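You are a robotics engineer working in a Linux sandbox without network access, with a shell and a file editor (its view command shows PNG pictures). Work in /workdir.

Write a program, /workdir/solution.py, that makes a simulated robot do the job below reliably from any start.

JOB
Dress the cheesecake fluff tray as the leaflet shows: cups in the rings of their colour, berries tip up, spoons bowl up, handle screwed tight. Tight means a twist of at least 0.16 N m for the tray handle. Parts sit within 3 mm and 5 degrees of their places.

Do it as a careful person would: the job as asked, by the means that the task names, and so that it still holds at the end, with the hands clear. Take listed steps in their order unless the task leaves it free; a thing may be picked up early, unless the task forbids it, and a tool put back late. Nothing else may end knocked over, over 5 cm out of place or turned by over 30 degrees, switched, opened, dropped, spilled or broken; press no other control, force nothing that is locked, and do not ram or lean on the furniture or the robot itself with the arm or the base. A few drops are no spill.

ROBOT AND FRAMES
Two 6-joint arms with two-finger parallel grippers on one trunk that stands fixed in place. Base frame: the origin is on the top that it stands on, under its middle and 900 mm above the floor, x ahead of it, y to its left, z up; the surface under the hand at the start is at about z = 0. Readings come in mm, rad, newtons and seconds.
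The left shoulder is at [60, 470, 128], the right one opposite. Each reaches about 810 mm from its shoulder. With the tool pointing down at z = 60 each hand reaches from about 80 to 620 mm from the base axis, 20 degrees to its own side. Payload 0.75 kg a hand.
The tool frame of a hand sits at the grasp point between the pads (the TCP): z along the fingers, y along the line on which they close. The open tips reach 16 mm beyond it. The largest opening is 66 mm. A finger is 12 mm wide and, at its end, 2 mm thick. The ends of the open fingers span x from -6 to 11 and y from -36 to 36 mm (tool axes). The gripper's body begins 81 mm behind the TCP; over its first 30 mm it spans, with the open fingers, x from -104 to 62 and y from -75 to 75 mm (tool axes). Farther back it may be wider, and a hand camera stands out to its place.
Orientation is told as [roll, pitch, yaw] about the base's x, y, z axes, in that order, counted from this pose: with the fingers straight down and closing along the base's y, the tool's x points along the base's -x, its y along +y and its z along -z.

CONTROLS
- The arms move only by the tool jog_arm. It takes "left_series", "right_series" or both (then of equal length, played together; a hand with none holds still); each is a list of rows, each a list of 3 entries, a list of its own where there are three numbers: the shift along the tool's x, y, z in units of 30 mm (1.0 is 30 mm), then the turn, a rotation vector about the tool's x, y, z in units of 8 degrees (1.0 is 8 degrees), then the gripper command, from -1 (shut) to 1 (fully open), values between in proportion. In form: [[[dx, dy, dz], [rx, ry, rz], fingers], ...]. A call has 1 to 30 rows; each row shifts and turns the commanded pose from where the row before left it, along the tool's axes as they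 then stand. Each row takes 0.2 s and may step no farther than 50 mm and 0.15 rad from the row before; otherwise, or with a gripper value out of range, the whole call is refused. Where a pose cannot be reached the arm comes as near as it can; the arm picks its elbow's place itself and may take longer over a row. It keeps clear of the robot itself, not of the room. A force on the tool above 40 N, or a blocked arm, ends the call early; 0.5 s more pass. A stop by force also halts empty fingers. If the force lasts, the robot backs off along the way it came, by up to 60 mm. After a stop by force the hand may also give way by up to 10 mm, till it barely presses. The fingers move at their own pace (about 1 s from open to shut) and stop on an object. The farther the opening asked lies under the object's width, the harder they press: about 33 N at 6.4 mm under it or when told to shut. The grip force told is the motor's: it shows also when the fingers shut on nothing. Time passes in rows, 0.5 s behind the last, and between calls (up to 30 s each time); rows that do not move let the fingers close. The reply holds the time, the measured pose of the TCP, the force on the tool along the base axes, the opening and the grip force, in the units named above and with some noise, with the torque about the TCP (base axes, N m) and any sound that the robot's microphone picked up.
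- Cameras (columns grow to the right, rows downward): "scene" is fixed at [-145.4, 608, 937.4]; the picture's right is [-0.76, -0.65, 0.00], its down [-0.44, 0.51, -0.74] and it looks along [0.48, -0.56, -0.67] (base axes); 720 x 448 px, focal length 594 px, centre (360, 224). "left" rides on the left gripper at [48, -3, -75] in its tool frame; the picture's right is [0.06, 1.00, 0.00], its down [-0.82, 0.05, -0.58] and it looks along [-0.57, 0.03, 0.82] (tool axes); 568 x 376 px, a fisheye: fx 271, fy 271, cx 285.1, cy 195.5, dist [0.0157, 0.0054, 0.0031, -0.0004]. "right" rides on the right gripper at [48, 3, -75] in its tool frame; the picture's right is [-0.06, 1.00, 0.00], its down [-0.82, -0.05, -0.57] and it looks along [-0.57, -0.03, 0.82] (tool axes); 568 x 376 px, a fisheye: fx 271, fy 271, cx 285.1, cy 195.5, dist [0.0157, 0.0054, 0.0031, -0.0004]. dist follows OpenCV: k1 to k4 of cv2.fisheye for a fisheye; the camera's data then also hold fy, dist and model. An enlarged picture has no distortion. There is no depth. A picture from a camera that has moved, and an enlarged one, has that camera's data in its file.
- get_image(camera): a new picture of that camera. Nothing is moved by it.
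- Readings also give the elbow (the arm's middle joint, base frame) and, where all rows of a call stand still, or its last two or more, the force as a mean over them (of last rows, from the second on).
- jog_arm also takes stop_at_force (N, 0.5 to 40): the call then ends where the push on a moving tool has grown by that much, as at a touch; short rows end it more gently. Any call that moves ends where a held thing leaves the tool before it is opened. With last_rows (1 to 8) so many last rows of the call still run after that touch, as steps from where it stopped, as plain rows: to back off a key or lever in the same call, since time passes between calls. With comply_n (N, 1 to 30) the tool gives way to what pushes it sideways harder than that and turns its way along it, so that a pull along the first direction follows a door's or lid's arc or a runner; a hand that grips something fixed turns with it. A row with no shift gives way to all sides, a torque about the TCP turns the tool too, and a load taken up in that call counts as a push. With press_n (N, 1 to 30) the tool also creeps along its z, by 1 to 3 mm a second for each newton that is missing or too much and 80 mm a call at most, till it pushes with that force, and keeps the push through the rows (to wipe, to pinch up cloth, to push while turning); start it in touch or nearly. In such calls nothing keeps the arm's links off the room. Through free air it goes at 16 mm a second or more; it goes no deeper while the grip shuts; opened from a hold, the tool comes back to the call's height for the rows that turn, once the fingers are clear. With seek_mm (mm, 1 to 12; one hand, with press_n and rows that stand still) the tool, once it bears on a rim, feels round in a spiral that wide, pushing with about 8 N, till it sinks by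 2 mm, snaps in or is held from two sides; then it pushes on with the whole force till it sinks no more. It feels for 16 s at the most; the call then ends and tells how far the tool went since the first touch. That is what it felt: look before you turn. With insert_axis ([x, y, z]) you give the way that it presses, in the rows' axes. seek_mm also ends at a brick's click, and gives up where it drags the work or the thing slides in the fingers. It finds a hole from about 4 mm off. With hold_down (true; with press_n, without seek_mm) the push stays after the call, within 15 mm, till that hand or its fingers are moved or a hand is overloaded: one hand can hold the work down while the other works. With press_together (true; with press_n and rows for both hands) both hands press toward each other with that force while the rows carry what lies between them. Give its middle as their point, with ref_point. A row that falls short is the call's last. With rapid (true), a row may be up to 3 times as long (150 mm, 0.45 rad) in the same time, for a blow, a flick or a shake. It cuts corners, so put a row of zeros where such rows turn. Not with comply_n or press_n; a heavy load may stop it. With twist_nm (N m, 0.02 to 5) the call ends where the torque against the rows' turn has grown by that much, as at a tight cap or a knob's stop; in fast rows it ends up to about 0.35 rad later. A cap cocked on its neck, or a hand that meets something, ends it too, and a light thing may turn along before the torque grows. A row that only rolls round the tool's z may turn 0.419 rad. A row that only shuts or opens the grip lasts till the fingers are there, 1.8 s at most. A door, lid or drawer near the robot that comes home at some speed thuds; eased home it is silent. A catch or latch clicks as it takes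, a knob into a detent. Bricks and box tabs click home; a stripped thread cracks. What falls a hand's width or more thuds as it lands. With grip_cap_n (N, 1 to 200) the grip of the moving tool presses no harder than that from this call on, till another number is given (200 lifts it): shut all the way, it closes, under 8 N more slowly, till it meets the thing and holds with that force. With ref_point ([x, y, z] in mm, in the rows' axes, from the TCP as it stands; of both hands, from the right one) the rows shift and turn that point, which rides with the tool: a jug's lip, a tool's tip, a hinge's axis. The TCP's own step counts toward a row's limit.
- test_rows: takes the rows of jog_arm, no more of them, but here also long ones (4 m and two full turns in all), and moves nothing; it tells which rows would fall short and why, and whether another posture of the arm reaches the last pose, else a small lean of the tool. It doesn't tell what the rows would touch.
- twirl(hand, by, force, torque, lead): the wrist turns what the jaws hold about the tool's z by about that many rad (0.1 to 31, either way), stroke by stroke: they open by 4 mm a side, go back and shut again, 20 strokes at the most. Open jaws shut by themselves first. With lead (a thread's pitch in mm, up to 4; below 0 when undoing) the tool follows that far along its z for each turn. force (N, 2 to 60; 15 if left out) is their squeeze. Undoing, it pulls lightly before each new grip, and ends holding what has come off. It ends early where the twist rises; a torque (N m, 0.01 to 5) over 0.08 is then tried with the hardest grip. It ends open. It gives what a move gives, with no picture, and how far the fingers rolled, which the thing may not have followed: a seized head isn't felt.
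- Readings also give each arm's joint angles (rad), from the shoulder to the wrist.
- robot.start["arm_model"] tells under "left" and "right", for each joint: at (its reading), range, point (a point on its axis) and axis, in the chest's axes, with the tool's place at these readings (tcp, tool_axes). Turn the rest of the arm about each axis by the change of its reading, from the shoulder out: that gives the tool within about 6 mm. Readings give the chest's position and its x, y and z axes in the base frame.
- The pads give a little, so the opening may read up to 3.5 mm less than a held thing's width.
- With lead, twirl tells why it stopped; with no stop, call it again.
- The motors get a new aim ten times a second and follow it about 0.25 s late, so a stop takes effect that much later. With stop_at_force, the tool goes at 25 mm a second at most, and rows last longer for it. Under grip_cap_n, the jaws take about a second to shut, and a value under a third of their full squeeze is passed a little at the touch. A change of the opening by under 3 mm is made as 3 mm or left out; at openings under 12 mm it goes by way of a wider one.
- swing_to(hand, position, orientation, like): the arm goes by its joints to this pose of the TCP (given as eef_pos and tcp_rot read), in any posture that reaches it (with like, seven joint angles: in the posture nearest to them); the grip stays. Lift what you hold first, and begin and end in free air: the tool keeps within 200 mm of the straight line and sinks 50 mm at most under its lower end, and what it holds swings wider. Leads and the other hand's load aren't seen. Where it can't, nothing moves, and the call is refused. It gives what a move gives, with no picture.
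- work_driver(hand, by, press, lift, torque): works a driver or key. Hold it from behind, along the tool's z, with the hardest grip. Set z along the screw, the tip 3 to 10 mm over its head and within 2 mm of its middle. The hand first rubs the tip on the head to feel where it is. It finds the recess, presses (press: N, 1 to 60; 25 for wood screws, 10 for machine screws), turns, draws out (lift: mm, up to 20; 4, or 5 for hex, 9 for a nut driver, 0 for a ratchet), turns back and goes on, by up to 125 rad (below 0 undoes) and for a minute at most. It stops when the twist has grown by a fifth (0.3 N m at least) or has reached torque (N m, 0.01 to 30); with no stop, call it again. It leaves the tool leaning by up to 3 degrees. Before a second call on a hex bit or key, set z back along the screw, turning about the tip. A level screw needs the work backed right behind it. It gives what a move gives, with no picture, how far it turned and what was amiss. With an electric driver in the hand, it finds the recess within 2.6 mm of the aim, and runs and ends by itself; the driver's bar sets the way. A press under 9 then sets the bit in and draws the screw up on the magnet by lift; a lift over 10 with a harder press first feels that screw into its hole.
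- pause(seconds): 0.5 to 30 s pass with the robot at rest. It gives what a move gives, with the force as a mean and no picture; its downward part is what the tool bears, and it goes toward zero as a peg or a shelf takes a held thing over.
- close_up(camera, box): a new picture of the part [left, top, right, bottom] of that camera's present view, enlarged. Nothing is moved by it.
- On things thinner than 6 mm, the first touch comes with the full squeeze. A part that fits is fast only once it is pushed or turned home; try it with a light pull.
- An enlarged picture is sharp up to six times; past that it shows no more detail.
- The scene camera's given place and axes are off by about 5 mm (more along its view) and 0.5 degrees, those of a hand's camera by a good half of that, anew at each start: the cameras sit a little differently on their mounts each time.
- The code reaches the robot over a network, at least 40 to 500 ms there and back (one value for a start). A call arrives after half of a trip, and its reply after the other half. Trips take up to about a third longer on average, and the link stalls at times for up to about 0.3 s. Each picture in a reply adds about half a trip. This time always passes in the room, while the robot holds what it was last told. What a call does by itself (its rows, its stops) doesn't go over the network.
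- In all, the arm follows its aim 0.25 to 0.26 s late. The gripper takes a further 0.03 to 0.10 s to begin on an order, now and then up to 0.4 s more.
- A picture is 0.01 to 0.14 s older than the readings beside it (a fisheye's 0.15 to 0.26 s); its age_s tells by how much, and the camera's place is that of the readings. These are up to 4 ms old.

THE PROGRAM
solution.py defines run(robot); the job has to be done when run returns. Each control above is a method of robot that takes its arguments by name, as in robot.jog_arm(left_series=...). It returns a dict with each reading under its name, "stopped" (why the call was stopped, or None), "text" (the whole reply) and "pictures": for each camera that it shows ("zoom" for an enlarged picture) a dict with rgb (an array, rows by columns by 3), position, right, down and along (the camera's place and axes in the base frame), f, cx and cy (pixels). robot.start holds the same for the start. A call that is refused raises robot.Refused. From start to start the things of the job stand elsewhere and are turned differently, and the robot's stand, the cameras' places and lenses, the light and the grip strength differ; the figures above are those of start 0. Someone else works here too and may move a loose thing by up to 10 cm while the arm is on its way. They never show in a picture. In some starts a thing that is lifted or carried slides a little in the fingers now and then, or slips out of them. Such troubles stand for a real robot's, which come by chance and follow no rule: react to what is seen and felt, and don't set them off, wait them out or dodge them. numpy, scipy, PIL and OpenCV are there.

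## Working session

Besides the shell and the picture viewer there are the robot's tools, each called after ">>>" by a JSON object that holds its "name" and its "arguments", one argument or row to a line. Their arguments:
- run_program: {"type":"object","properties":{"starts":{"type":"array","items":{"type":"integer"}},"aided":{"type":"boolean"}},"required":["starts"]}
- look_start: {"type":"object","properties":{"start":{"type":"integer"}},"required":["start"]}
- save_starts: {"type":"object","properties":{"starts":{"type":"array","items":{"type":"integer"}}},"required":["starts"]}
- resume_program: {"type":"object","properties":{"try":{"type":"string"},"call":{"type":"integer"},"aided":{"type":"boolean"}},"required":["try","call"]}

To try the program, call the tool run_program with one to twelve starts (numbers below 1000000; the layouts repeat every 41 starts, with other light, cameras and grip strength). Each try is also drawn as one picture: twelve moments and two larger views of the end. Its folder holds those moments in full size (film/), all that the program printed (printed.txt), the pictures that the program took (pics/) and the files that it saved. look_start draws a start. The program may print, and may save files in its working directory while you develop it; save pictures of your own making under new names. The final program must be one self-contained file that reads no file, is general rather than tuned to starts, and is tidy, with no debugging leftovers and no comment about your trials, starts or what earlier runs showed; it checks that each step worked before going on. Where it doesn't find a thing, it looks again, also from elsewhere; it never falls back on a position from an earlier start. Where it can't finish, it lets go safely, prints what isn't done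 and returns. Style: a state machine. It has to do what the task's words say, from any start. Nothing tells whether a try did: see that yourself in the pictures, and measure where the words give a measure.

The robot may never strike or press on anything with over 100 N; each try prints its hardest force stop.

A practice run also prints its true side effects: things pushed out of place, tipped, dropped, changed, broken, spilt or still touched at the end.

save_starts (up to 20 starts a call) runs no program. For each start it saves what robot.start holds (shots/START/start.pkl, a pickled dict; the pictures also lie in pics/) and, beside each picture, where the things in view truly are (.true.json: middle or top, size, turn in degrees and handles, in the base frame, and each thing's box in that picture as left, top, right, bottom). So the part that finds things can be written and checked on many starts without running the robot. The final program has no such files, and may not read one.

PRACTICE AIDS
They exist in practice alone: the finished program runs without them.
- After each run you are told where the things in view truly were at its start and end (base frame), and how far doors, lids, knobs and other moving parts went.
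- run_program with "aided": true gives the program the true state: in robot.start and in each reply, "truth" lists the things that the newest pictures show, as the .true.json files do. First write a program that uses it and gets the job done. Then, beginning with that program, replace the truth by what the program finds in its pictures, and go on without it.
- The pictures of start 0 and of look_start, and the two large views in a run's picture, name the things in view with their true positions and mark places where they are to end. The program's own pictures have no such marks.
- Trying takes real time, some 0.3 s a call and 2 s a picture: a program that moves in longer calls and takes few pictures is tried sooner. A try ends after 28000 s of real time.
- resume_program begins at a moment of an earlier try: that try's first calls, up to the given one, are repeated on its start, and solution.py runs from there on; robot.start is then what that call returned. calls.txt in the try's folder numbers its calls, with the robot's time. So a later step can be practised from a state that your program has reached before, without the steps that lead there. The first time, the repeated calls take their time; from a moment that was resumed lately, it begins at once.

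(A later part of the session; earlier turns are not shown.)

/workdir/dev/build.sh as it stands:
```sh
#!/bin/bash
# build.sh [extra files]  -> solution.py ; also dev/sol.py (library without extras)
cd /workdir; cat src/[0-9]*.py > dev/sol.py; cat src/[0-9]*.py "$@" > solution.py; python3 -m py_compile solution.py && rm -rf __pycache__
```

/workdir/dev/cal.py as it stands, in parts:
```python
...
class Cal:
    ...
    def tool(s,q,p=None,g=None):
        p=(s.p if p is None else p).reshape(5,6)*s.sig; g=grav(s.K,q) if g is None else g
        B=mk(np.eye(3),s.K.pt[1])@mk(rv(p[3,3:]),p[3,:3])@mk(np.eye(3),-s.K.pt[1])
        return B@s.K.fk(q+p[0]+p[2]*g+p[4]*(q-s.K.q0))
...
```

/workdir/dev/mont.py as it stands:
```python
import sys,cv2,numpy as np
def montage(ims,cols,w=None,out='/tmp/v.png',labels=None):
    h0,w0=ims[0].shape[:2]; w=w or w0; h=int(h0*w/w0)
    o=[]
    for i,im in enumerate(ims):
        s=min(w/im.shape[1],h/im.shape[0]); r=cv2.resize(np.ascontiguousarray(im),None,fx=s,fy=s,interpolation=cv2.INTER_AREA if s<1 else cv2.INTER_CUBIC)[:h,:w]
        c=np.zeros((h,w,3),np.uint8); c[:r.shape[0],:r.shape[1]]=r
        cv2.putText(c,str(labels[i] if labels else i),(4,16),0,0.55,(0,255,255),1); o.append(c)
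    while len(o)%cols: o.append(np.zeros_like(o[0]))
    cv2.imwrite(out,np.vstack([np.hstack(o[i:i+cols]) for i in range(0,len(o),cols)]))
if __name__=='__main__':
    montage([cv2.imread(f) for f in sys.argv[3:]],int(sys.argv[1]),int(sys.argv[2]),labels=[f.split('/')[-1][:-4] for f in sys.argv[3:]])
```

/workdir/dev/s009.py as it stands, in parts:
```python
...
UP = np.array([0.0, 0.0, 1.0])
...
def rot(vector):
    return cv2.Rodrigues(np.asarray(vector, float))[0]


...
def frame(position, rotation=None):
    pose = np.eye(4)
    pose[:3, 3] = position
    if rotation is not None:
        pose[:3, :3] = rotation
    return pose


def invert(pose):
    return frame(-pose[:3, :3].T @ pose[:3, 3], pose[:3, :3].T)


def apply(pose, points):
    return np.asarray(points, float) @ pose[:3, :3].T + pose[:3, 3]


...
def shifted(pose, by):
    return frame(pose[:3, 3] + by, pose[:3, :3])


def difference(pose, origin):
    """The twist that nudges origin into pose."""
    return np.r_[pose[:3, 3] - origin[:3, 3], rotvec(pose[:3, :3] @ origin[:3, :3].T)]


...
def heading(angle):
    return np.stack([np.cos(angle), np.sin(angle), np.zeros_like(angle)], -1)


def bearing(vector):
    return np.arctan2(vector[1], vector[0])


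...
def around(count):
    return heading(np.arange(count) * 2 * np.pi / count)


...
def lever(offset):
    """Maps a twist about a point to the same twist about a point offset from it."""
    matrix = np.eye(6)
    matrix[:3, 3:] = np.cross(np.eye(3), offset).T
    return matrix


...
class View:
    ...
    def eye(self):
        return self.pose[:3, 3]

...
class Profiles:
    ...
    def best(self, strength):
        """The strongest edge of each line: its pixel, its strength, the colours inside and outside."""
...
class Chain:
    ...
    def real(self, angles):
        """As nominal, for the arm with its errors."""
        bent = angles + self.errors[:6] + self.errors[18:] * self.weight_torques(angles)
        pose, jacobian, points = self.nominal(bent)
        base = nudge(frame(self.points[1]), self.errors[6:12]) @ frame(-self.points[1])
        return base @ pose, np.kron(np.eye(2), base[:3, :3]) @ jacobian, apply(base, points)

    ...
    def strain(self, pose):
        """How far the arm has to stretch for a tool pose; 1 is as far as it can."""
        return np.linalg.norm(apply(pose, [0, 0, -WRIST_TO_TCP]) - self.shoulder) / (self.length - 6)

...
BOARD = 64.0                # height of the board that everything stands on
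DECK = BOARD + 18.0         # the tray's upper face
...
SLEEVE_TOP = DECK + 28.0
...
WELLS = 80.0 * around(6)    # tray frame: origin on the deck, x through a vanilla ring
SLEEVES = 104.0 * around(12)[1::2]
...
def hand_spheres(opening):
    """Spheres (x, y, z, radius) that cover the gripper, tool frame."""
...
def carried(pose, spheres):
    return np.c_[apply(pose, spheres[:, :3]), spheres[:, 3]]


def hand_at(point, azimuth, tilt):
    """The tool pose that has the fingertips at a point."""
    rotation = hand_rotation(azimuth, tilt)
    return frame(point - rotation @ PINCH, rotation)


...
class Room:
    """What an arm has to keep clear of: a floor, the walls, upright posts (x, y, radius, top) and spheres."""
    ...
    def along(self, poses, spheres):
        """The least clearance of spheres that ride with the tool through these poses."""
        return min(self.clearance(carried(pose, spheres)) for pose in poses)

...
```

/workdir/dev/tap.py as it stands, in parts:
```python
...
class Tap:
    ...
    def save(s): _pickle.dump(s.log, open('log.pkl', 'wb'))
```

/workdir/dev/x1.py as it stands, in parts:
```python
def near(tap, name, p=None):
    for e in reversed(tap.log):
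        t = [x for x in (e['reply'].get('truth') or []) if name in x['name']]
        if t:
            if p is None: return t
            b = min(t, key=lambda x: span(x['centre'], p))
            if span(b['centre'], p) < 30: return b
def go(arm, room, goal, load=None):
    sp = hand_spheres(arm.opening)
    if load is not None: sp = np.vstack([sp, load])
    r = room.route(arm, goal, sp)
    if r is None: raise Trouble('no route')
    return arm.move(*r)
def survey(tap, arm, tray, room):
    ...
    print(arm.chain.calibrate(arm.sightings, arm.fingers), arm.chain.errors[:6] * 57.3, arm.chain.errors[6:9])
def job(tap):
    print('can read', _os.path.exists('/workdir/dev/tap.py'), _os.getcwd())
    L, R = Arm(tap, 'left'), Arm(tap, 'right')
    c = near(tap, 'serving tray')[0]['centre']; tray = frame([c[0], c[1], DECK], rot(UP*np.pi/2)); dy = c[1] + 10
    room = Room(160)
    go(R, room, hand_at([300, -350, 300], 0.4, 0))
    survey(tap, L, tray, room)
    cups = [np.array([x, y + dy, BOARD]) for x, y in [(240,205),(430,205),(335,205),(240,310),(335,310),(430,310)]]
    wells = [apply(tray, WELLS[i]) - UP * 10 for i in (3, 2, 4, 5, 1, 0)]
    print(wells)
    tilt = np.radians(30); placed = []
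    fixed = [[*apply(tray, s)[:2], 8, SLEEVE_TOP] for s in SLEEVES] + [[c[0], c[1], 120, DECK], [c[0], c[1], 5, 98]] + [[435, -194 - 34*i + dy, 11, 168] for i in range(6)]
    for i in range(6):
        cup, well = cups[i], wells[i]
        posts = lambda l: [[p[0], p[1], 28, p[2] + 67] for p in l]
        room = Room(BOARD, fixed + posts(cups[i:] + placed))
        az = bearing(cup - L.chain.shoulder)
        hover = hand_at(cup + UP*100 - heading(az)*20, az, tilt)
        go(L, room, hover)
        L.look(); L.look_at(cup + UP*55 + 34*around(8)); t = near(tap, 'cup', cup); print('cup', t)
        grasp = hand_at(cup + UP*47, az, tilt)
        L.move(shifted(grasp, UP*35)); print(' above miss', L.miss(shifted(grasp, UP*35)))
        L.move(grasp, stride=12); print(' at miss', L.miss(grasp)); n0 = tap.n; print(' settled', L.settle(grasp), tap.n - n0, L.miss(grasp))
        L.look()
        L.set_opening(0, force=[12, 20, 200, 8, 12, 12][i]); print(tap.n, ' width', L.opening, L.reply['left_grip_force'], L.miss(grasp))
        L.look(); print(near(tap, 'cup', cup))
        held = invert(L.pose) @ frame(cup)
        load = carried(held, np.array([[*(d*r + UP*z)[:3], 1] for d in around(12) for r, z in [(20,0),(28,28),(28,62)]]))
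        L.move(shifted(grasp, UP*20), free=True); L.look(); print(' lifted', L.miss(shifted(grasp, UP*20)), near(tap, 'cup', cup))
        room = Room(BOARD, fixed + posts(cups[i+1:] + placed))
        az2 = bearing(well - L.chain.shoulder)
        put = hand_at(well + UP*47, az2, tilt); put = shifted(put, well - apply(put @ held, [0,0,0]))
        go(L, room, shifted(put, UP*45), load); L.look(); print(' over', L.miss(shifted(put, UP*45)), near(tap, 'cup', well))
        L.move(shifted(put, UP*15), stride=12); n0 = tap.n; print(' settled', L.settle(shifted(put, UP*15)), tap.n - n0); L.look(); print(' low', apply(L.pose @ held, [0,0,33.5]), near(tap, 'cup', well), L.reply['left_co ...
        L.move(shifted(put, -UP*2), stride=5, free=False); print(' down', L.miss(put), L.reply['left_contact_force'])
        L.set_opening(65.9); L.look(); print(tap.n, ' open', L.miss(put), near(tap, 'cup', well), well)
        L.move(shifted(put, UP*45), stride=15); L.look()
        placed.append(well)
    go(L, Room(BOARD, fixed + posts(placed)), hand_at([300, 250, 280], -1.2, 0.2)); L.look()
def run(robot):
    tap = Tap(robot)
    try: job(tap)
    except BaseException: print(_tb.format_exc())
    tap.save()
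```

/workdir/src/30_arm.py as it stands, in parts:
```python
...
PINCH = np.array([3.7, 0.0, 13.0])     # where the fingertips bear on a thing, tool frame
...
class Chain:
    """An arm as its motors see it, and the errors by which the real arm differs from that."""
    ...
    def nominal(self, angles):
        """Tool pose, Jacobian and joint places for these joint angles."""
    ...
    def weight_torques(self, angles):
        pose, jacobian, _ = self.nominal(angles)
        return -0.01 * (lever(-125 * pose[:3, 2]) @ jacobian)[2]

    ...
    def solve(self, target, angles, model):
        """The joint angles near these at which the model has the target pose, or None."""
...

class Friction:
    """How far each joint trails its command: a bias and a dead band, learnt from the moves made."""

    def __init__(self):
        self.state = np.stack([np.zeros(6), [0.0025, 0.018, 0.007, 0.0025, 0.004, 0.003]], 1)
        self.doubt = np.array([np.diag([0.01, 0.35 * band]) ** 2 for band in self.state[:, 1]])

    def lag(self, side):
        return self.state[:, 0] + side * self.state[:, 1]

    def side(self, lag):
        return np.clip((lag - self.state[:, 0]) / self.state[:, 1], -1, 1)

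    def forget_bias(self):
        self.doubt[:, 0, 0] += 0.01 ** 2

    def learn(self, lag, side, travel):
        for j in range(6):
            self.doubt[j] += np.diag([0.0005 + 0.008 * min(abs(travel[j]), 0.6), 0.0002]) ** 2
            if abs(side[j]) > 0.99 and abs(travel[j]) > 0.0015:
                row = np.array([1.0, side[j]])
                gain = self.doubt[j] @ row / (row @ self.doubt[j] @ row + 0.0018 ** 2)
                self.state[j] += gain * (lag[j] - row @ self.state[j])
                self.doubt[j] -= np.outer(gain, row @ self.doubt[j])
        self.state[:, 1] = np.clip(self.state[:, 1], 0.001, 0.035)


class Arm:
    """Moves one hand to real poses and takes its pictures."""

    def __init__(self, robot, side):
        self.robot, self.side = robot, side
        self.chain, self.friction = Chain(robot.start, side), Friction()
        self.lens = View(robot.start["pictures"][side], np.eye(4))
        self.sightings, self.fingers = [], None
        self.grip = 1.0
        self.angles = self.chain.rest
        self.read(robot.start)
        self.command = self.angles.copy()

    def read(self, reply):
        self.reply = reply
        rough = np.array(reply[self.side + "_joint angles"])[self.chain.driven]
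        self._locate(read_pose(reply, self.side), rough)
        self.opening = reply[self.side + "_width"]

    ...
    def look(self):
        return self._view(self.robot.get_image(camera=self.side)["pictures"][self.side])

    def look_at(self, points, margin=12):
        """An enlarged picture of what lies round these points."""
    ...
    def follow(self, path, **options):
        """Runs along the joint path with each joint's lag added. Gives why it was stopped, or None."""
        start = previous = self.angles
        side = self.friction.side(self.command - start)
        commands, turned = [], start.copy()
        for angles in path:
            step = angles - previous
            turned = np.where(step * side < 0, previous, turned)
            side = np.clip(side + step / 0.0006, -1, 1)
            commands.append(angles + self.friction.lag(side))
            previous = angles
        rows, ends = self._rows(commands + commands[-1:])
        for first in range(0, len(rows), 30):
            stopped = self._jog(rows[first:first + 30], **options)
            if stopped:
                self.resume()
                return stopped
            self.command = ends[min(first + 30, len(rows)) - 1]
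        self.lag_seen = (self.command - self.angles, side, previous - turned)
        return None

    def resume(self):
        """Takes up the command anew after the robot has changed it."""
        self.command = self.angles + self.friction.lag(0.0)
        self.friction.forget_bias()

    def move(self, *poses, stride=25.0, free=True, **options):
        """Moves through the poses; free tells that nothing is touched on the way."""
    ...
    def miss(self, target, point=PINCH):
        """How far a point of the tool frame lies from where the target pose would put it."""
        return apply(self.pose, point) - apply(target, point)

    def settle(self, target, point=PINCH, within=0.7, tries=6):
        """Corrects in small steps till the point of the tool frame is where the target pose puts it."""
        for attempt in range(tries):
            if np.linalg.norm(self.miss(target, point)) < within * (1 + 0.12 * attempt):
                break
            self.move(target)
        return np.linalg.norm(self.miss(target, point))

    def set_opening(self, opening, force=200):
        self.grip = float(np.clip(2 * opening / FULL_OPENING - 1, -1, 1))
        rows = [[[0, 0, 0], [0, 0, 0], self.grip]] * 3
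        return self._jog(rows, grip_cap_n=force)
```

```bash
cd /workdir; python3 - <<'E'
p='/workdir/src/30_arm.py'; s=open(p).read()
a=s.index('class Friction:'); b=s.index('class Arm:')
s=s[:a]+'''class Friction:
    """How far each joint trails its command, learnt from the moves made.

    The state holds, six values each: the offset of the commanded pose, the dead bands, their
    growth with the load, the sag under the load, and a part that drifts as the joints turn.
    """

    OFFSET = np.r_[4.0, 4.0, 4.0, 0.01, 0.01, 0.01]

    def __init__(self, chain):
        self.chain, self.origin = chain, chain.tool[:3, 3]
        self.state = np.r_[np.zeros(6), 0.0027, 0.005, 0.009, 0.003, 0.004, 0.003, 0, 0.003, 0, 0, 0, 0,
                           0, -0.005, -0.003, 0, 0, 0, np.zeros(6)]
        self.doubt = np.diag(np.r_[self.OFFSET, 0.3 * self.state[6:12], 0, 0.001, 0, 0, 0, 0,
                                   0, 0.003, 0.002, 0.003, 0.003, 0, np.full(6, 0.002)] ** 2)

    def _terms(self, angles, side):
        pose, jacobian, _ = self.chain.nominal(angles)
        load = self.chain.weight_torques(angles)
        return np.hstack([np.linalg.solve(jacobian, lever(pose[:3, 3] - self.origin)), np.diag(side),
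                          np.diag(side * np.abs(load)), np.diag(load), np.eye(6)])

    def lag(self, angles, side):
        return self._terms(angles, side) @ self.state

    def side(self, angles, lag):
        """Where in its dead band each joint lies, from -1 to 1."""
        middle = self.lag(angles, np.zeros(6))
        return np.clip((lag - middle) / (self.lag(angles, np.ones(6)) - middle), -1, 1)

    def forget_offset(self, origin):
        self.origin = origin
        self.state[:6] = self.doubt[:6] = self.doubt[:, :6] = 0
        self.doubt[:6, :6] = np.diag(self.OFFSET ** 2)

    def learn(self, angles, lag, side, travel):
        keep = np.r_[np.ones(24), np.full(6, np.exp(-0.02 - 3 * np.abs(travel).max()))]
        self.state *= keep
        self.doubt = self.doubt * np.outer(keep, keep) + np.diag(1 - keep ** 2) * 0.003 ** 2
        for row, seen, way, far in zip(self._terms(angles, side), lag, side, travel):
            if abs(way) > 0.99 and abs(far) > 0.0015:
                surprise = seen - row @ self.state
                noise = 0.0025 ** 2 + 0.15 * surprise ** 2
                gain = self.doubt @ row / (row @ self.doubt @ row + noise)
                self.state += gain * surprise
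                self.doubt -= np.outer(gain, row @ self.doubt)
        self.state[6:18] = np.maximum(self.state[6:18], np.r_[np.full(6, 0.001), np.zeros(6)])


'''+s[b:]
s=s.replace("self.chain, self.friction = Chain(robot.start, side), Friction()","self.chain = Chain(robot.start, side)\n        self.friction = Friction(self.chain)")
s=s.replace("side = self.friction.side(self.command - start)","side = self.friction.side(start, self.command - start)")
s=s.replace("commands.append(angles + self.friction.lag(side))","commands.append(angles + self.friction.lag(angles, side))")
s=s.replace("self.lag_seen = (self.command - self.angles, side, previous - turned)","self.lag_seen = (self.angles, self.command - self.angles, side, previous - turned)")
s=s.replace('''        self.command = self.angles + self.friction.lag(0.0)
        self.friction.forget_bias()''','''        self.command = self.angles.copy()
        self.friction.forget_offset(self.pose[:3, 3])''')
a=s.index('    def settle('); b=s.index('    def set_opening')
s=s[:a]+'''    def aimed(self, target, point=PINCH):
        """The pose that puts a point of the tool frame where the target does, and leaves a slight lean as it is."""
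        lean = difference(self.pose, target)[3:]
        rotation = rot(lean * min(1.0, 0.012 / (np.linalg.norm(lean) + 1e-9))) @ target[:3, :3]
        return frame(apply(target, point) - rotation @ point, rotation)

    def settle(self, target, point=PINCH, within=(0.7, 0.7, 1.5), tries=6):
        """Corrects in small steps till the point of the tool frame is where the target pose puts it."""
        for attempt in range(tries):
            if np.linalg.norm(self.miss(target, point) / within) < 1 + 0.12 * attempt:
                break
            self.move(self.aimed(target, point))
        return np.linalg.norm(self.miss(target, point) / within)

'''+s[b:]
open(p,'w').write(s)
E
python3 - <<'E'
s=open('/workdir/dev/x1.py').read()
a=s.index('def job(tap):'); b=s.index('def run(robot):')
job='''def job(tap):
    L, R = Arm(tap, 'left'), Arm(tap, 'right')
    c = near(tap, 'serving tray')[0]['centre']; tray = frame([c[0], c[1], DECK], rot(UP*np.pi/2)); dy = c[1] + 10
    room = Room(160)
    go(L, room, hand_at([300, 350, 300], -0.4, 0))
    survey(tap, R, tray, room)
    go(R, room, hand_at([300, -350, 300], 0.4, 0))
    survey(tap, L, tray, room)
    cups = [np.array([x, y + dy, BOARD]) for x, y in [(240,205),(430,205),(335,205),(240,310),(335,310),(430,310)]]
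    wells = [apply(tray, WELLS[i]) - UP * 9 for i in (3, 2, 4, 5, 1, 0)]
    tilt = np.radians(33); placed = []
    fixed = [[*apply(tray, s)[:2], 8, SLEEVE_TOP] for s in SLEEVES] + [[c[0], c[1], 120, DECK], [c[0], c[1], 5, 98]] + [[220, -355 + dy, 15, 208]]
    rack = [np.array([435, -364 + 34*i + dy, BOARD]) for i in range(6)]
    posts = lambda l, r=28, h=67: [[p[0], p[1], r, p[2] + h] for p in l]
    T = lambda t: t and (t['name'][:5], t['centre'], t['yaw'], t['tilt'])
    for i in range(6):
        cup, well = cups[i], wells[i]
        room = Room(BOARD, fixed + posts(cups[i:] + placed) + posts(rack, 11, 104))
        az = bearing(cup - L.chain.shoulder)
        go(L, room, hand_at(cup + UP*100 - heading(az)*20, az, tilt))
        L.look(); t = near(tap, 'cup', cup); print('cup', T(t))
        grasp = hand_at(cup + UP*47, az, tilt)
        L.move(shifted(grasp, UP*35), grasp, stride=15); print(' at miss', L.miss(grasp)); n0 = tap.n; print(' settled', L.settle(grasp, within=(1,1,2)), tap.n - n0, L.miss(grasp))
        held = invert(L.pose) @ frame(cup)
        L.set_opening(0, force=15)
        load = carried(held, np.array([[*(d*r + UP*z)[:3], 1] for d in around(12) for r, z in [(20,0),(28,28),(28,62)]]))
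        L.move(shifted(grasp, UP*20), free=True)
        room = Room(BOARD, fixed + posts(cups[i+1:] + placed) + posts(rack, 11, 104))
        az2 = bearing(well - L.chain.shoulder)
        put = hand_at(well + UP*47, az2, tilt); put = shifted(put, well - apply(put @ held, [0,0,0])); pt = held[:3, 3]
        go(L, room, shifted(put, UP*45), load); print(' over', L.miss(shifted(put, UP*45)))
        L.move(L.aimed(shifted(put, UP*15), pt), stride=12); n0 = tap.n; print(' settled', L.settle(shifted(put, UP*15), pt, (0.8, 0.8, 3)), tap.n - n0); L.look(); print(' low', apply(L.pose @ held, [0,0,33.5]), T(near(tap, 'cup', well)))
        L.move(L.aimed(shifted(put, -UP*2), pt), stride=5, free=False); print(' down', L.miss(put, pt), L.reply['left_contact_force'])
        L.set_opening(65.9)
        L.move(shifted(put, UP*45), stride=15); L.look(); print(tap.n, ' left', T(near(tap, 'cup', well)), well)
        placed.append(well)
    go(L, Room(BOARD, fixed + posts(placed)), hand_at([325, 230 + dy, 230], -1.57, 0.2)); L.look()
    print('CUPS DONE', tap.n)
    sleeves = [apply(tray, SLEEVES[i]) + UP*28 for i in (5, 0, 4, 1, 3, 2)]; print(sleeves)
    tilt = np.radians(50); az = np.pi/2; done = []
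    R.set_opening(30)
    for i in range(6):
        sp, sl = rack[i], sleeves[i]
        room = Room(BOARD, fixed + posts(placed) + posts(rack[i:] + done, 11, 104))
        grasp = hand_at(sp + UP*62, az, tilt)
        go(R, room, shifted(grasp, [0, -35, 20])); R.look(); R.look_at([sp, sp + UP*104]); print('spoon', T(near(tap, 'spoon', sp)))
        R.move(grasp, stride=12); n0 = tap.n; print(' settled', R.settle(grasp), tap.n - n0, R.miss(grasp))
        held = invert(R.pose) @ frame(sp); pt = held[:3, 3]
        R.set_opening(0); print(tap.n, ' width', R.opening, R.reply['right_grip_force'], R.miss(grasp)); R.look(); print(T(near(tap, 'spoon', sp)))
        R.move(R.aimed(shifted(grasp, UP*45)), stride=10); R.look(); R.look_at([sp + UP*30, sp + UP*150]); print(' lifted', apply(R.pose @ held, [0,0,51.5]), T(near(tap, 'spoon', sp)))
        load = carried(held, np.array([[0, 0, z, 5 if z < 70 else 10] for z in range(4, 100, 10)]))
        room = Room(BOARD, fixed + posts(placed) + posts(rack[i+1:] + done, 11, 104) + posts(rack, 9, 26))
        put = shifted(grasp, sl - apply(grasp, pt))
        go(R, room, shifted(put, UP*42), load); print(' over', R.miss(shifted(put, UP*42), pt)); L.look_at([sl - UP*30, sl + UP*60])
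        R.move(R.aimed(shifted(put, UP*8), pt), stride=12); n0 = tap.n; print(' settled', R.settle(shifted(put, UP*8), pt, (0.6, 0.6, 2.5)), tap.n - n0)
        R.look(); R.look_at([sl - UP*10, sl + UP*30]); L.look_at([sl - UP*30, sl + UP*60]); print(' low', apply(R.pose @ held, [0,0,51.5]), T(near(tap, 'spoon', sl)))
        R.move(R.aimed(shifted(put, -UP*22), pt), stride=5, free=False); print(' down', R.miss(put, pt), R.reply['right_contact_force']); R.look(); print(T(near(tap, 'spoon', sl)))
        R.set_opening(30); R.look(); print(tap.n, ' open', T(near(tap, 'spoon', sl)), sl)
        R.move(shifted(R.pose, [0, -35, 25]), stride=15); R.look(); print(' left', T(near(tap, 'spoon', sl)))
        done.append(sl - UP*26)
    print('SPOONS DONE', tap.n)
    return locals()
'''
open('/workdir/dev/x3.py','w').write(s[:a]+job+s[b:])
E
bash dev/build.sh dev/tap.py dev/x3.py
```

```text
(no output)
```

>>> {"name": "run_program", "arguments": {
  "starts": [0],
  "aided": true
}}

```text
start 0: the program ran to its end; ended at 365 s after 266 calls; force stops 0; side effects: none; picture: runs/011_start0/film.png
truly, at the start (base frame, mm): round serving tray middle [325.0, -10.0, 87.0], turned -90.0 degrees; vanilla fluff cup middle [430.0, 310.0, 98.0], turned -90.0 degrees; strawberry fluff cup middle [335.0, 205.0, 98.0], turned -90.0 degrees; cocoa fluff cup middle [240.0, 310.0, 98.0], turned -90.0 degrees; vanilla fluff cup middle [240.0, 205.0, 98.0], turned -90.0 degrees; strawberry fluff cup middle [335.0, 310.0, 98.0], turned -90.0 degrees; cocoa fluff cup middle [430.0, 205.0, 98.0], turned -90.0 degrees; tasting spoon middle [435.0, -194.0, 116.0], turned -90.0 degrees; tasting spoon middle [435.0, -228.0, 116.0], turned -90.0 degrees; tasting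 spoon middle [435.0, -262.0, 116.0], turned -90.0 degrees; tasting spoon middle [435.0, -296.0, 116.0], turned -90.0 degrees; tasting spoon middle [435.0, -330.0, 116.0], turned -90.0 degrees; tasting spoon middle [435.0, -364.0, 116.0], turned -90.0 degrees; garnish berry middle [345.0, -211.0, 81.0], turned -90.0 degrees; garnish berry middle [345.0, -272.0, 81.0], turned -20.0 degrees; garnish berry middle [345.0, -334.0, 81.0], turned 50.0 degrees
truly, at the end (base frame, mm): round serving tray middle [325.0, -10.0, 87.0], turned -90.0 degrees; vanilla fluff cup middle [324.0, 70.0, 107.0], turned -122.0 degrees; strawberry fluff cup middle [393.0, -50.0, 107.0], turned -103.0 degrees; cocoa fluff cup middle [394.0, 29.0, 107.0], turned -102.0 degrees; vanilla fluff cup middle [326.0, -90.0, 107.0], turned -98.0 degrees; strawberry fluff cup middle [255.0, 30.0, 107.0], turned -126.0 degrees; cocoa fluff cup middle [256.0, -50.0, 107.0], turned -123.0 degrees; tasting spoon middle [270.0, -101.0, 134.0], turned -87.0 degrees; tasting spoon middle [379.0, -99.0, 134.0], turned -88.0 degrees; tasting spoon middle [221.0, -11.0, 134.0], turned -86.0 degrees; tasting spoon middle [429.0, -9.0, 134.0], turned -88.0 degrees; tasting spoon middle [270.0, 80.0, 134.0], turned -88.0 degrees; tasting spoon middle [377.0, 80.0, 134.0], turned -88.0 degrees; garnish berry middle [345.0, -211.0, 81.0], turned -90.0 degrees; garnish berry middle [345.0, -272.0, 81.0], turned -20.0 degrees; garnish berry middle [345.0, -334.0, 81.0], turned 50.0 degrees
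273.    80.07 110.  ]
 left ('tasti', [270.0, 80.0, 134.0], -88.0, 3)
spoon ('tasti', [435.0, -296.0, 116.0], -90.0, 2)
 settled 0.9629981254040023 0 [-0.44 -0.49 -0.31]
176  width 1.3 32.7 [-0.3  -0.27 -1.29]
('tasti', [433.0, -296.0, 116.0], -91.0, 1)
 lifted [ 433.8  -295.57  160.33] ('tasti', [434.0, -296.0, 160.0], -91.0, 1)
 over [-0.06 -0.24  0.63]
 settled 1.1904328819332521 3
 low [427.94 -10.75 169.89] ('tasti', [428.0, -11.0, 169.0], -91.0, 1)
 down [  0.79   0.48 -21.21] [1.4, 1.9, 3.0]
('tasti', [429.0, -10.0, 140.0], -91.0, 1)
193  open ('tasti', [429.0, -9.0, 134.0], -88.0, 2) [429. -10. 110.]
 left ('tasti', [429.0, -9.0, 134.0], -88.0, 2)
spoon ('tasti', [435.0, -262.0, 116.0], -90.0, 2)
 settled 0.9035233872570203 0 [-0.59 -0.01 -0.49]
200  width 1.3 32.7 [-0.63  0.48 -1.33]
('tasti', [434.0, -262.0, 116.0], -91.0, 1)
 lifted [ 434.84 -262.89  160.82] ('tasti', [435.0, -263.0, 161.0], -91.0, 1)
 over [-1.   -1.73  0.37]
 settled 0.7820012910947831 1
 low [219.78 -11.   169.58] ('tasti', [219.0, -11.0, 169.0], -90.0, 1)
 down [  1.31   0.52 -20.09] [1.2, 0.9, 2.9]
('tasti', [221.0, -11.0, 142.0], -90.0, 1)
215  open ('tasti', [221.0, -11.0, 134.0], -86.0, 1) [221. -10. 110.]
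 left ('tasti', [221.0, -11.0, 134.0], -86.0, 1)
spoon ('tasti', [435.0, -228.0, 116.0], -90.0, 2)
 settled 1.2311122361972955 2 [ 0.59 -0.61  0.29]
224  width 1.3 33.1 [ 1.07 -1.09  0.52]
('tasti', [435.0, -228.0, 116.0], -90.0, 2)
 lifted [ 433.36 -227.68  160.35] ('tasti', [434.0, -227.0, 159.0], -90.0, 2)
 over [ 0.41 -0.73 -0.03]
 settled 0.5230139425909235 2
 low [ 375.87 -100.59  170.3 ] ('tasti', [377.0, -100.0, 169.0], -90.0, 2)
 down [  0.58  -0.25 -20.54] [1.5, 1.7, 3.1]
('tasti', [377.0, -100.0, 141.0], -89.0, 2)
240  open ('tasti', [379.0, -99.0, 134.0], -88.0, 3) [ 377.   -100.07  110.  ]
 left ('tasti', [379.0, -99.0, 134.0], -88.0, 3)
spoon ('tasti', [435.0, -194.0, 116.0], -90.0, 2)
 settled 0.40851410101681934 0 [-0.22 -0.    0.38]
247  width 1.3 33.2 [ 0.88  0.3  -0.31]
('tasti', [435.0, -194.0, 116.0], -91.0, 2)
 lifted [ 434.4  -193.93  160.36] ('tasti', [434.0, -194.0, 160.0], -91.0, 2)
 over [-0.26 -1.75  0.71]
 settled 0.25077557707487597 3
 low [ 271.43 -100.54  170.19] ('tasti', [272.0, -100.0, 171.0], -91.0, 1)
 down [  0.17   0.38 -20.38] [1.9, 2.5, 3.8]
('tasti', [272.0, -100.0, 142.0], -91.0, 1)
264  open ('tasti', [270.0, -101.0, 134.0], -87.0, 2) [ 273.   -100.07  110.  ]
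 left ('tasti', [270.0, -101.0, 134.0], -87.0, 2)
SPOONS DONE 266
```

```bash
cd /workdir; cut -c1-200 runs/011_start0/printed.txt | head -90; ls runs/011_start0/pics/*.png | sed 's/.*\///' | tr '\n' ' '
```

```text
3 right share 0.90 miss [ 4.79 -6.03  4.14] off [-1.7   9.31  5.35]
5 right share 0.87 miss [-1.11  2.06  3.54] off [-0.34 -2.1   0.72]
7 right share 0.85 miss [ 0.56 -0.89  3.12] off [-0.49 -0.27 -0.18]
9 right share 0.88 miss [-0.95  0.38  0.79] off [-0.54  0.44 -0.61]
11 right share 0.89 miss [-1.03  1.07  2.24] off [-0.04 -0.38 -0.28]
13 right share 0.90 miss [-1.95 -1.02  0.9 ] off [ 0.15 -0.58 -0.02]
15 right share 0.85 miss [-1.    0.71  1.  ] off [-0.38 -0.09 -0.25]
17 right share 0.88 miss [-2.03 -0.86 -0.8 ] off [-0.13  0.17 -0.  ]
19 right share 0.85 miss [-1.21  0.52  1.38] off [-0.1   0.06  0.04]
21 right share 0.94 miss [-0.62 -1.2  -0.18] off [0.14 0.05 0.1 ]
[0.89 0.8  0.59 0.99 0.43 0.82 0.83 0.5  0.66 0.51] [ 0.    0.08  0.42  0.12  1.26 -1.08] [ 7.71  0.13 -0.79]
24 left share 0.82 miss [-6.4  -5.45 -1.97] off [ 7.61 10.43 -0.38]
26 left share 0.29 miss [1.53 0.23 1.44] off [ 1.18  1.55 -9.28]
28 left share 0.68 miss [0.21 0.29 0.1 ] off [-0.12  0.32 -0.19]
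30 left share 0.30 miss [ 1.34 -0.22  0.18] off [ 2.67 -1.33 -6.47]
32 left share 0.80 miss [-2.36 -0.16  1.07] off [ 0.74 -0.79  0.04]
34 left share 0.63 miss [ 0.47 -0.25  0.14] off [0.37 0.65 0.26]
36 left share 0.77 miss [ 0.12  0.06 -0.52] off [ 0.32 -1.48  0.29]
38 left share 0.74 miss [-1.02 -0.84 -1.48] off [ 0.24  0.32 -0.37]
40 left share 0.62 miss [ 0.75 -1.56  1.67] off [ 0.12 -0.11 -0.17]
42 left share 0.77 miss [ 0.5  -0.34  0.44] off [ 0.06  0.07 -0.16]
[0.9  0.72 1.02 0.77 0.85 1.21 0.75 0.63] [-0.05  0.09  0.3   4.   -2.12  3.02] [-6.43  3.38  0.99]
cup ('vanil', [240.0, 205.0, 98.0], -90.0, 0)
 at miss [-1.31 -0.27  0.25]
 settled 1.012943738783958 1 [ 0.88  0.49 -0.06]
 over [-0.96  0.17  6.69]
 settled 0.8920242246879582 2
 low [326.04 -90.39 119.89] ('vanil', [326.0, -89.0, 120.0], -98.0, 1)
 down [ 0.17 -1.04 -0.27] [-0.4, -0.2, 5.3]
57  left ('vanil', [326.0, -90.0, 107.0], -98.0, 0) [325. -90.  73.]
cup ('cocoa', [430.0, 205.0, 98.0], -90.0, 0)
 at miss [ 0.19 -0.27  0.01]
 settled 0.32372524407150594 0 [ 0.19 -0.27  0.01]
 over [-0.8   1.55 -1.37]
 settled 0.5488747301858529 2
 low [256.52 -50.73 120.23] ('cocoa', [256.0, -50.0, 121.0], -124.0, 1)
 down [ 0.49 -0.49 -0.72] [-0.4, 0.2, 7.2]
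71  left ('cocoa', [256.0, -50.0, 107.0], -123.0, 0) [255.72 -50.    73.  ]
cup ('straw', [335.0, 205.0, 98.0], -90.0, 0)
 at miss [-0.4   0.06  0.28]
 settled 0.4246677327878961 0 [-0.4   0.06  0.28]
 over [-0.14  0.46  4.06]
 settled 0.8985630585847292 0
 low [394.12 -49.36 119.86] ('straw', [394.0, -49.0, 120.0], -103.0, 0)
 down [-0.27 -0.22 -0.41] [1.4, -2.0, 5.2]
83  left ('straw', [393.0, -50.0, 107.0], -103.0, 0) [394.28 -50.    73.  ]
cup ('cocoa', [240.0, 310.0, 98.0], -90.0, 0)
 at miss [-0.71 -0.4  -0.67]
 settled 0.8837558002277506 0 [-0.71 -0.4  -0.67]
 over [-1.87 -1.62 -1.34]
 settled 0.8337240176592492 0
 low [394.14  30.11 121.39] ('cocoa', [393.0, 30.0, 122.0], -101.0, 0)
 down [-0.21 -0.31 -0.63] [1.6, -2.6, 5.5]
95  left ('cocoa', [394.0, 29.0, 107.0], -102.0, 0) [394.28  30.    73.  ]
cup ('straw', [335.0, 310.0, 98.0], -90.0, 0)
 at miss [-0.5  -0.16  0.73]
 settled 0.6400353482347686 0 [-0.5  -0.16  0.73]
 over [ 0.1   0.62 -1.82]
 settled 0.7365541570139704 2
 low [256.19  29.95 121.15] ('straw', [256.0, 30.0, 123.0], -125.0, 0)
 down [-0.89  0.06 -1.52] [-0.4, -1.1, 3.6]
109  left ('straw', [255.0, 30.0, 107.0], -126.0, 0) [255.72  30.    73.  ]
cup ('vanil', [430.0, 310.0, 98.0], -90.0, 0)
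 at miss [-0.96 -0.18 -0.11]
 settled 0.9739717980326001 0 [-0.96 -0.18 -0.11]
 over [ 0.89  0.55 -1.99]
 settled 0.7625546816907127 1
 low [325.39  70.03 121.94] ('vanil', [324.0, 71.0, 124.0], -122.0, 0)
 down [-0.48 -0.12 -1.42] [1.7, -1.6, 2.8]
122  left ('vanil', [324.0, 70.0, 107.0], -122.0, 0) [325.  70.  73.]
CUPS DONE 124
[array([377.  ,  80.07, 110.  ]), array([273.  ,  80.07, 110.  ]), array([429., -10., 110.]), array([221., -10., 110.]), array([ 377.  , -100.07,  110.  ]), array([ 273.  , -100.07,  110.  ])]
spoon ('tasti', [435.0, -364.0, 116.0], -90.0, 2)
 settled 0.5257589494459817 0 [ 0.   -0.22 -0.63]
130  width 1.3 32.8 [ 0.22  0.38 -1.13]
('tasti', [434.0, -364.0, 116.0], -91.0, 2)
 lifted [ 433.31 -363.89  160.67] ('tasti', [433.0, -364.0, 160.0], -91.0, 1)
 over [-2.44 -0.67 12.59]
 settled 0.6695124481561202 2
 low [375.2   79.51 170.36] ('tasti', [376.0, 79.0, 169.0], -91.0, 1)
 down [  0.5    0.61 -20.44] [1.8, 3.2, 2.8]
('tasti', [377.0, 80.0, 141.0], -91.0, 1)
146  open ('tasti', [377.0, 80.0, 134.0], -88.0, 0) [377.    80.07 110.  ]
 left ('tasti', [377.0, 80.0, 134.0], -88.0, 0)
spoon ('tasti', [435.0, -330.0, 116.0], -90.0, 2)
 settled 1.0880696833078118 1 [-0.53  0.55 -0.07]
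154  width 1.3 33.2 [-0.21  0.55  0.22]
('tasti', [434.0, -330.0, 116.0], -91.0, 2)
 lifted [ 434.65 -331.01  160.83] ('tasti', [434.0, -331.0, 160.0], -91.0, 2)
 over [-1.86 -0.69  0.85]
000_left.png 000_right.png 000_scene.png 003_right.png 006_right.png 008_right.png 011_right.png 013_right.png 016_right.png 018_right.png 021_right.png 023_right.png 026_right.png 030_left.png 032_left.png 035_left.png 037_left.png 040_left.png 042_left.png 045_left.png 047_left.png 050_left.png 052_left.png 055_left.png 066_left.png 071_left.png 074_left.png 083_left.png 088_left.png 090_left.png 098_left.png 102_left.png 105_left.png 112_left.png 116_left.png 119_left.png 128_left.png 132_left.png 135_left.png 143_left.png 147_left.png 149_left.png 153_right.png 154_zoom.png 157_right.png 159_right.png 160_zoom.png 163_zoom.png 167_right.png 168_zoom.png 169_zoom.png 171_right.png 173_right.png 175_right.png 178_right.png 179_zoom.png 183_right.png 185_right.png 186_zoom.png 189_zoom.png 192_right.png 193_zoom.png 194_zoom.png 196_right.png 198_right.png 200_right.png 203_right.png 204_zoom.png 207_right.png 209_right.png 210_zoom.png 212_zoom.png 218_right.png 219_zoom.png 220_zoom.png 222_right.png 224_right.png 226_right.png 228_right.png 229_zoom.png 232_right.png 235_right.png 236_zoom.png 238_zoom.png 241_right.png 242_zoom.png 243_zoom.png 245_right.png 247_right.png 250_right.png 252_right.png 253_zoom.png 258_right.png 260_right.png 261_zoom.png 263_zoom.png 268_right.png 269_zoom.png 270_zoom.png 272_right.png 274_right.png 276_right.png 278_right.png 279_zoom.png 282_right.png 284_right.png 285_zoom.png 288_zoom.png 293_right.png 294_zoom.png 295_zoom.png 297_right.png 299_right.png 301_right.png 
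```

```bash
cd /workdir; python3 dev/mont.py 4 480 runs/011_start0/pics/{149,153,154,157,159,160,163,167,168,169,171,175}_*.png
```

```text
(no output)
```

View /tmp/v.png

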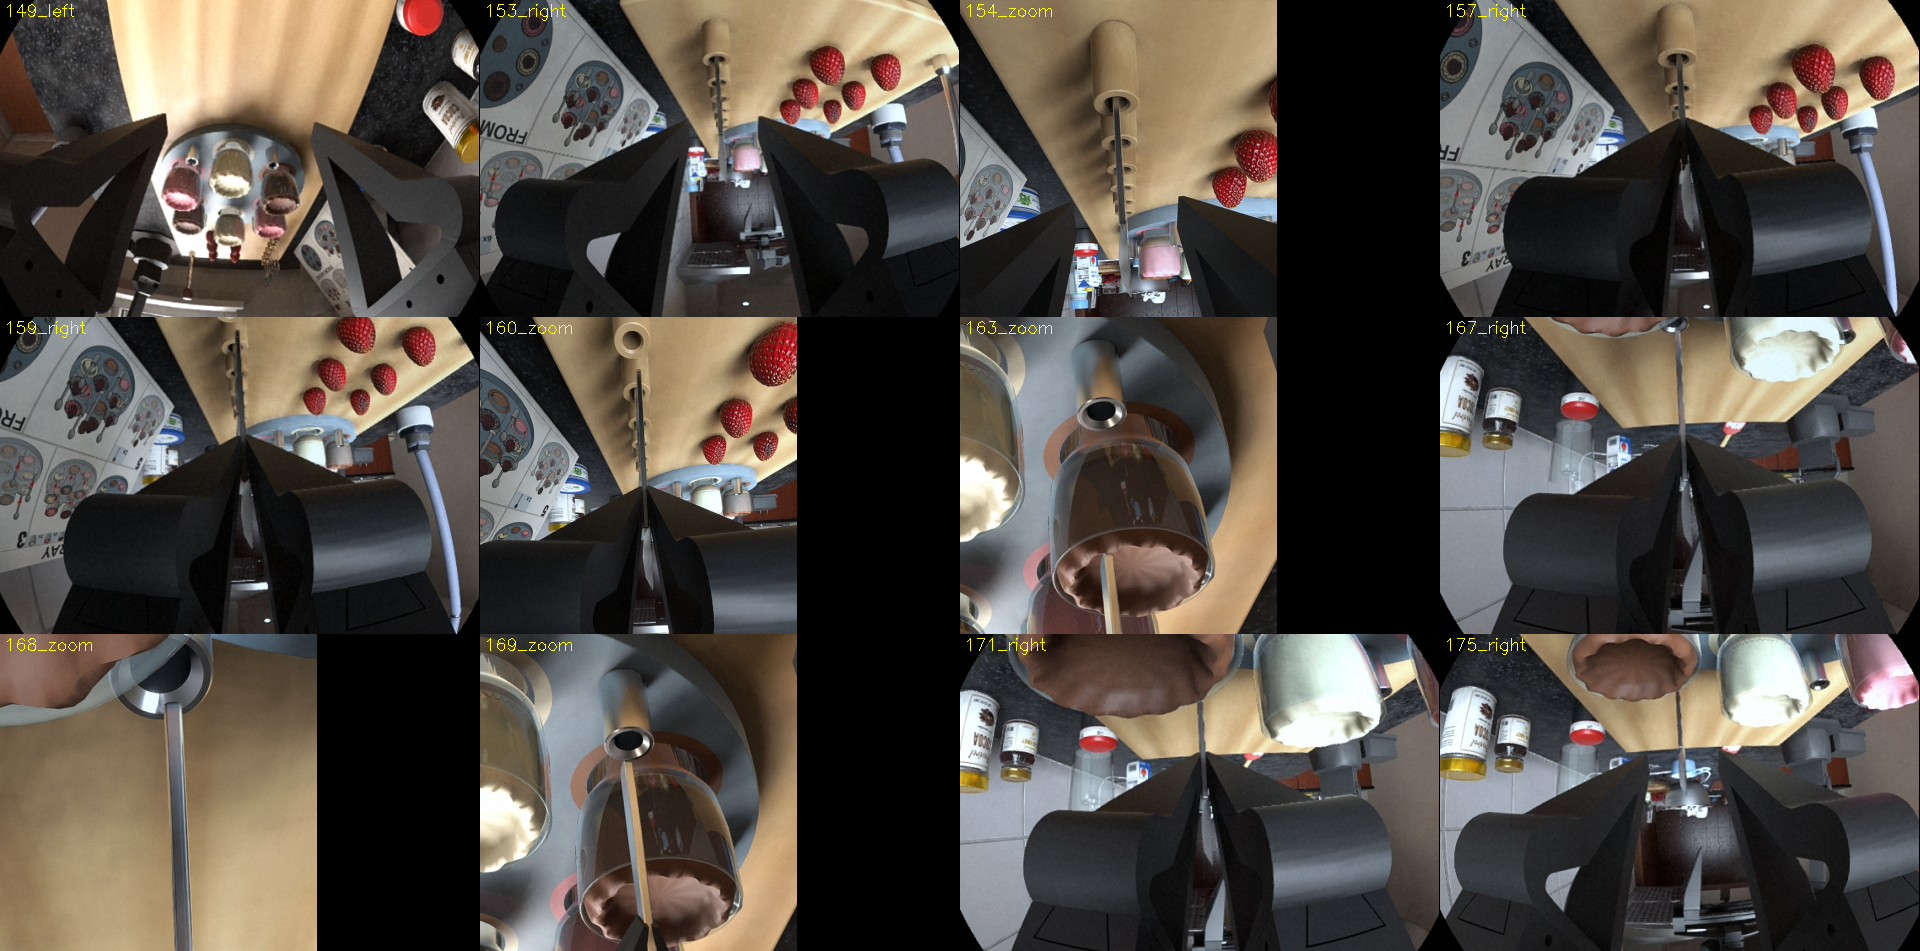

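```bash
cd /workdir; python3 - <<'E'
s=open('/workdir/dev/x3.py').read()
b=s.index('def run(robot):')
open('/workdir/dev/x3b.py','w').write(s[:b])
E
cat > dev/x4.py <<'E'
def posture(arm, room, point, opening, tilt, rise):
    sp = hand_spheres(opening); radial = bearing(point - arm.chain.shoulder); best = (-1e9,)
    for d in np.radians(np.arange(-80, 81, 8)):
        pose = hand_at(point, radial + d, tilt)
        gap = room.along([pose, shifted(pose, UP*12), shifted(pose, UP*25)], sp); strain = arm.chain.strain(shifted(pose, UP*rise))
        score = min(gap, 9) - 100 * max(0, strain - 0.94) - 1.5 * abs(d)
        if score > best[0]: best = (score, radial + d, gap, strain)
    print('  posture', np.degrees(best[1]), np.degrees(radial), best[2:])
    return best[1]
def job2(tap, L, R, tray, dy, fixed, placed, done, posts, T, rack, **_):
    berries = [np.array([x, y + dy, BOARD]) for x, y in [(345,-210.5),(283,-210),(345,-272),(283,-272),(345,-334),(283,-334)]]
    fixed = fixed + posts(done, 11, 104) + posts(rack, 9, 26); tilt = np.radians(38); put_b = []
    R.set_opening(42)
    for i in range(6):
        b, cup = berries[i], placed[5 - i]; dish = cup + UP*55
        others = fixed + posts(berries[i+1:] + put_b, 15, 33)
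        room = Room(BOARD, others + posts(placed) + posts([b], 15, 33))
        az = posture(R, Room(BOARD, others + posts(placed)), b + UP*16, 42, tilt, 50)
        az2 = posture(R, Room(BOARD, others + posts([p for p in placed if p is not cup])), dish + UP*16, 38, tilt, 65)
        grasp = hand_at(b + UP*16, az, tilt)
        go(R, room, shifted(grasp, UP*40 - heading(az)*20)); R.look(); R.look_at([b + UP*16], 60); print('berry', T(near(tap, 'berry', b)))
        R.move(shifted(grasp, UP*20), grasp, stride=10); n0 = tap.n; print(' settled', R.settle(grasp), tap.n - n0, R.miss(grasp))
        held = invert(R.pose) @ frame(b); pt = held[:3, 3]
        R.set_opening(0, force=[4, 3, 5, 6, 2, 4][i]); print(tap.n, ' width', R.opening, R.reply['right_grip_force'], R.miss(grasp)); R.look(); print(T(near(tap, 'berry', b)))
        R.move(R.aimed(shifted(grasp, UP*30)), stride=10); R.look(); print(' lifted', apply(R.pose @ held, [0,0,16.5]), T(near(tap, 'berry', b)), R.opening, R.reply['right_grip_force'])
        load = carried(held, np.array([[0, 0, 14, 15], [0, 0, 24, 9]]))
        room = Room(BOARD, others + posts(placed))
        put = hand_at(dish + UP*16, az2, tilt); put = shifted(put, dish - apply(put, pt))
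        go(R, room, shifted(put, UP*30), load); print(' over', R.miss(shifted(put, UP*30), pt)); R.look(); L.look_at([dish - UP*30, dish + UP*60])
        R.move(R.aimed(shifted(put, UP*8), pt), stride=12); n0 = tap.n; print(' settled', R.settle(shifted(put, UP*8), pt, (0.7, 0.7, 2.5)), tap.n - n0)
        R.look(); print(' low', apply(R.pose @ held, [0,0,16.5]), T(near(tap, 'berry', dish)))
        R.move(R.aimed(shifted(put, -UP*0.5), pt), stride=4, free=False); print(' down', R.miss(put, pt), R.reply['right_contact_force']); R.look(); print(T(near(tap, 'berry', dish)))
        R.set_opening(38); R.look(); print(tap.n, ' open', T(near(tap, 'berry', dish)), dish)
        R.move(shifted(R.pose, UP*35), stride=15); R.set_opening(42); R.look(); print(' left', T(near(tap, 'berry', dish)))
        put_b.append(dish)
    print('BERRIES DONE', tap.n)
    fixed = fixed + posts(placed) + posts(put_b, 15, 33)
    h = np.array([220, -355 + dy, BOARD]); tilt = np.radians(25); az = bearing(h - R.chain.shoulder)
    grasp = hand_at(h + UP*124, az, tilt)
    go(R, Room(BOARD, fixed), shifted(grasp, UP*50 - heading(az)*15)); R.look(); R.look_at([h, h + UP*144], 30); print(near(tap, 'handle'))
    print('HOVER', tap.n)
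    return locals()
E
cat > dev/r4.py <<'E'
def run(robot):
    global print
    tap = Tap(robot, '/workdir/runs/011_start0/log.pkl', 266); real = print
    try:
        print = lambda *a, **k: None
        v = job(tap); print = real
        job2(**v)
    except BaseException: real(_tb.format_exc())
    tap.save()
E
bash dev/build.sh dev/tap.py dev/x3b.py dev/x4.py dev/r4.py
```

```text
(no output)
```

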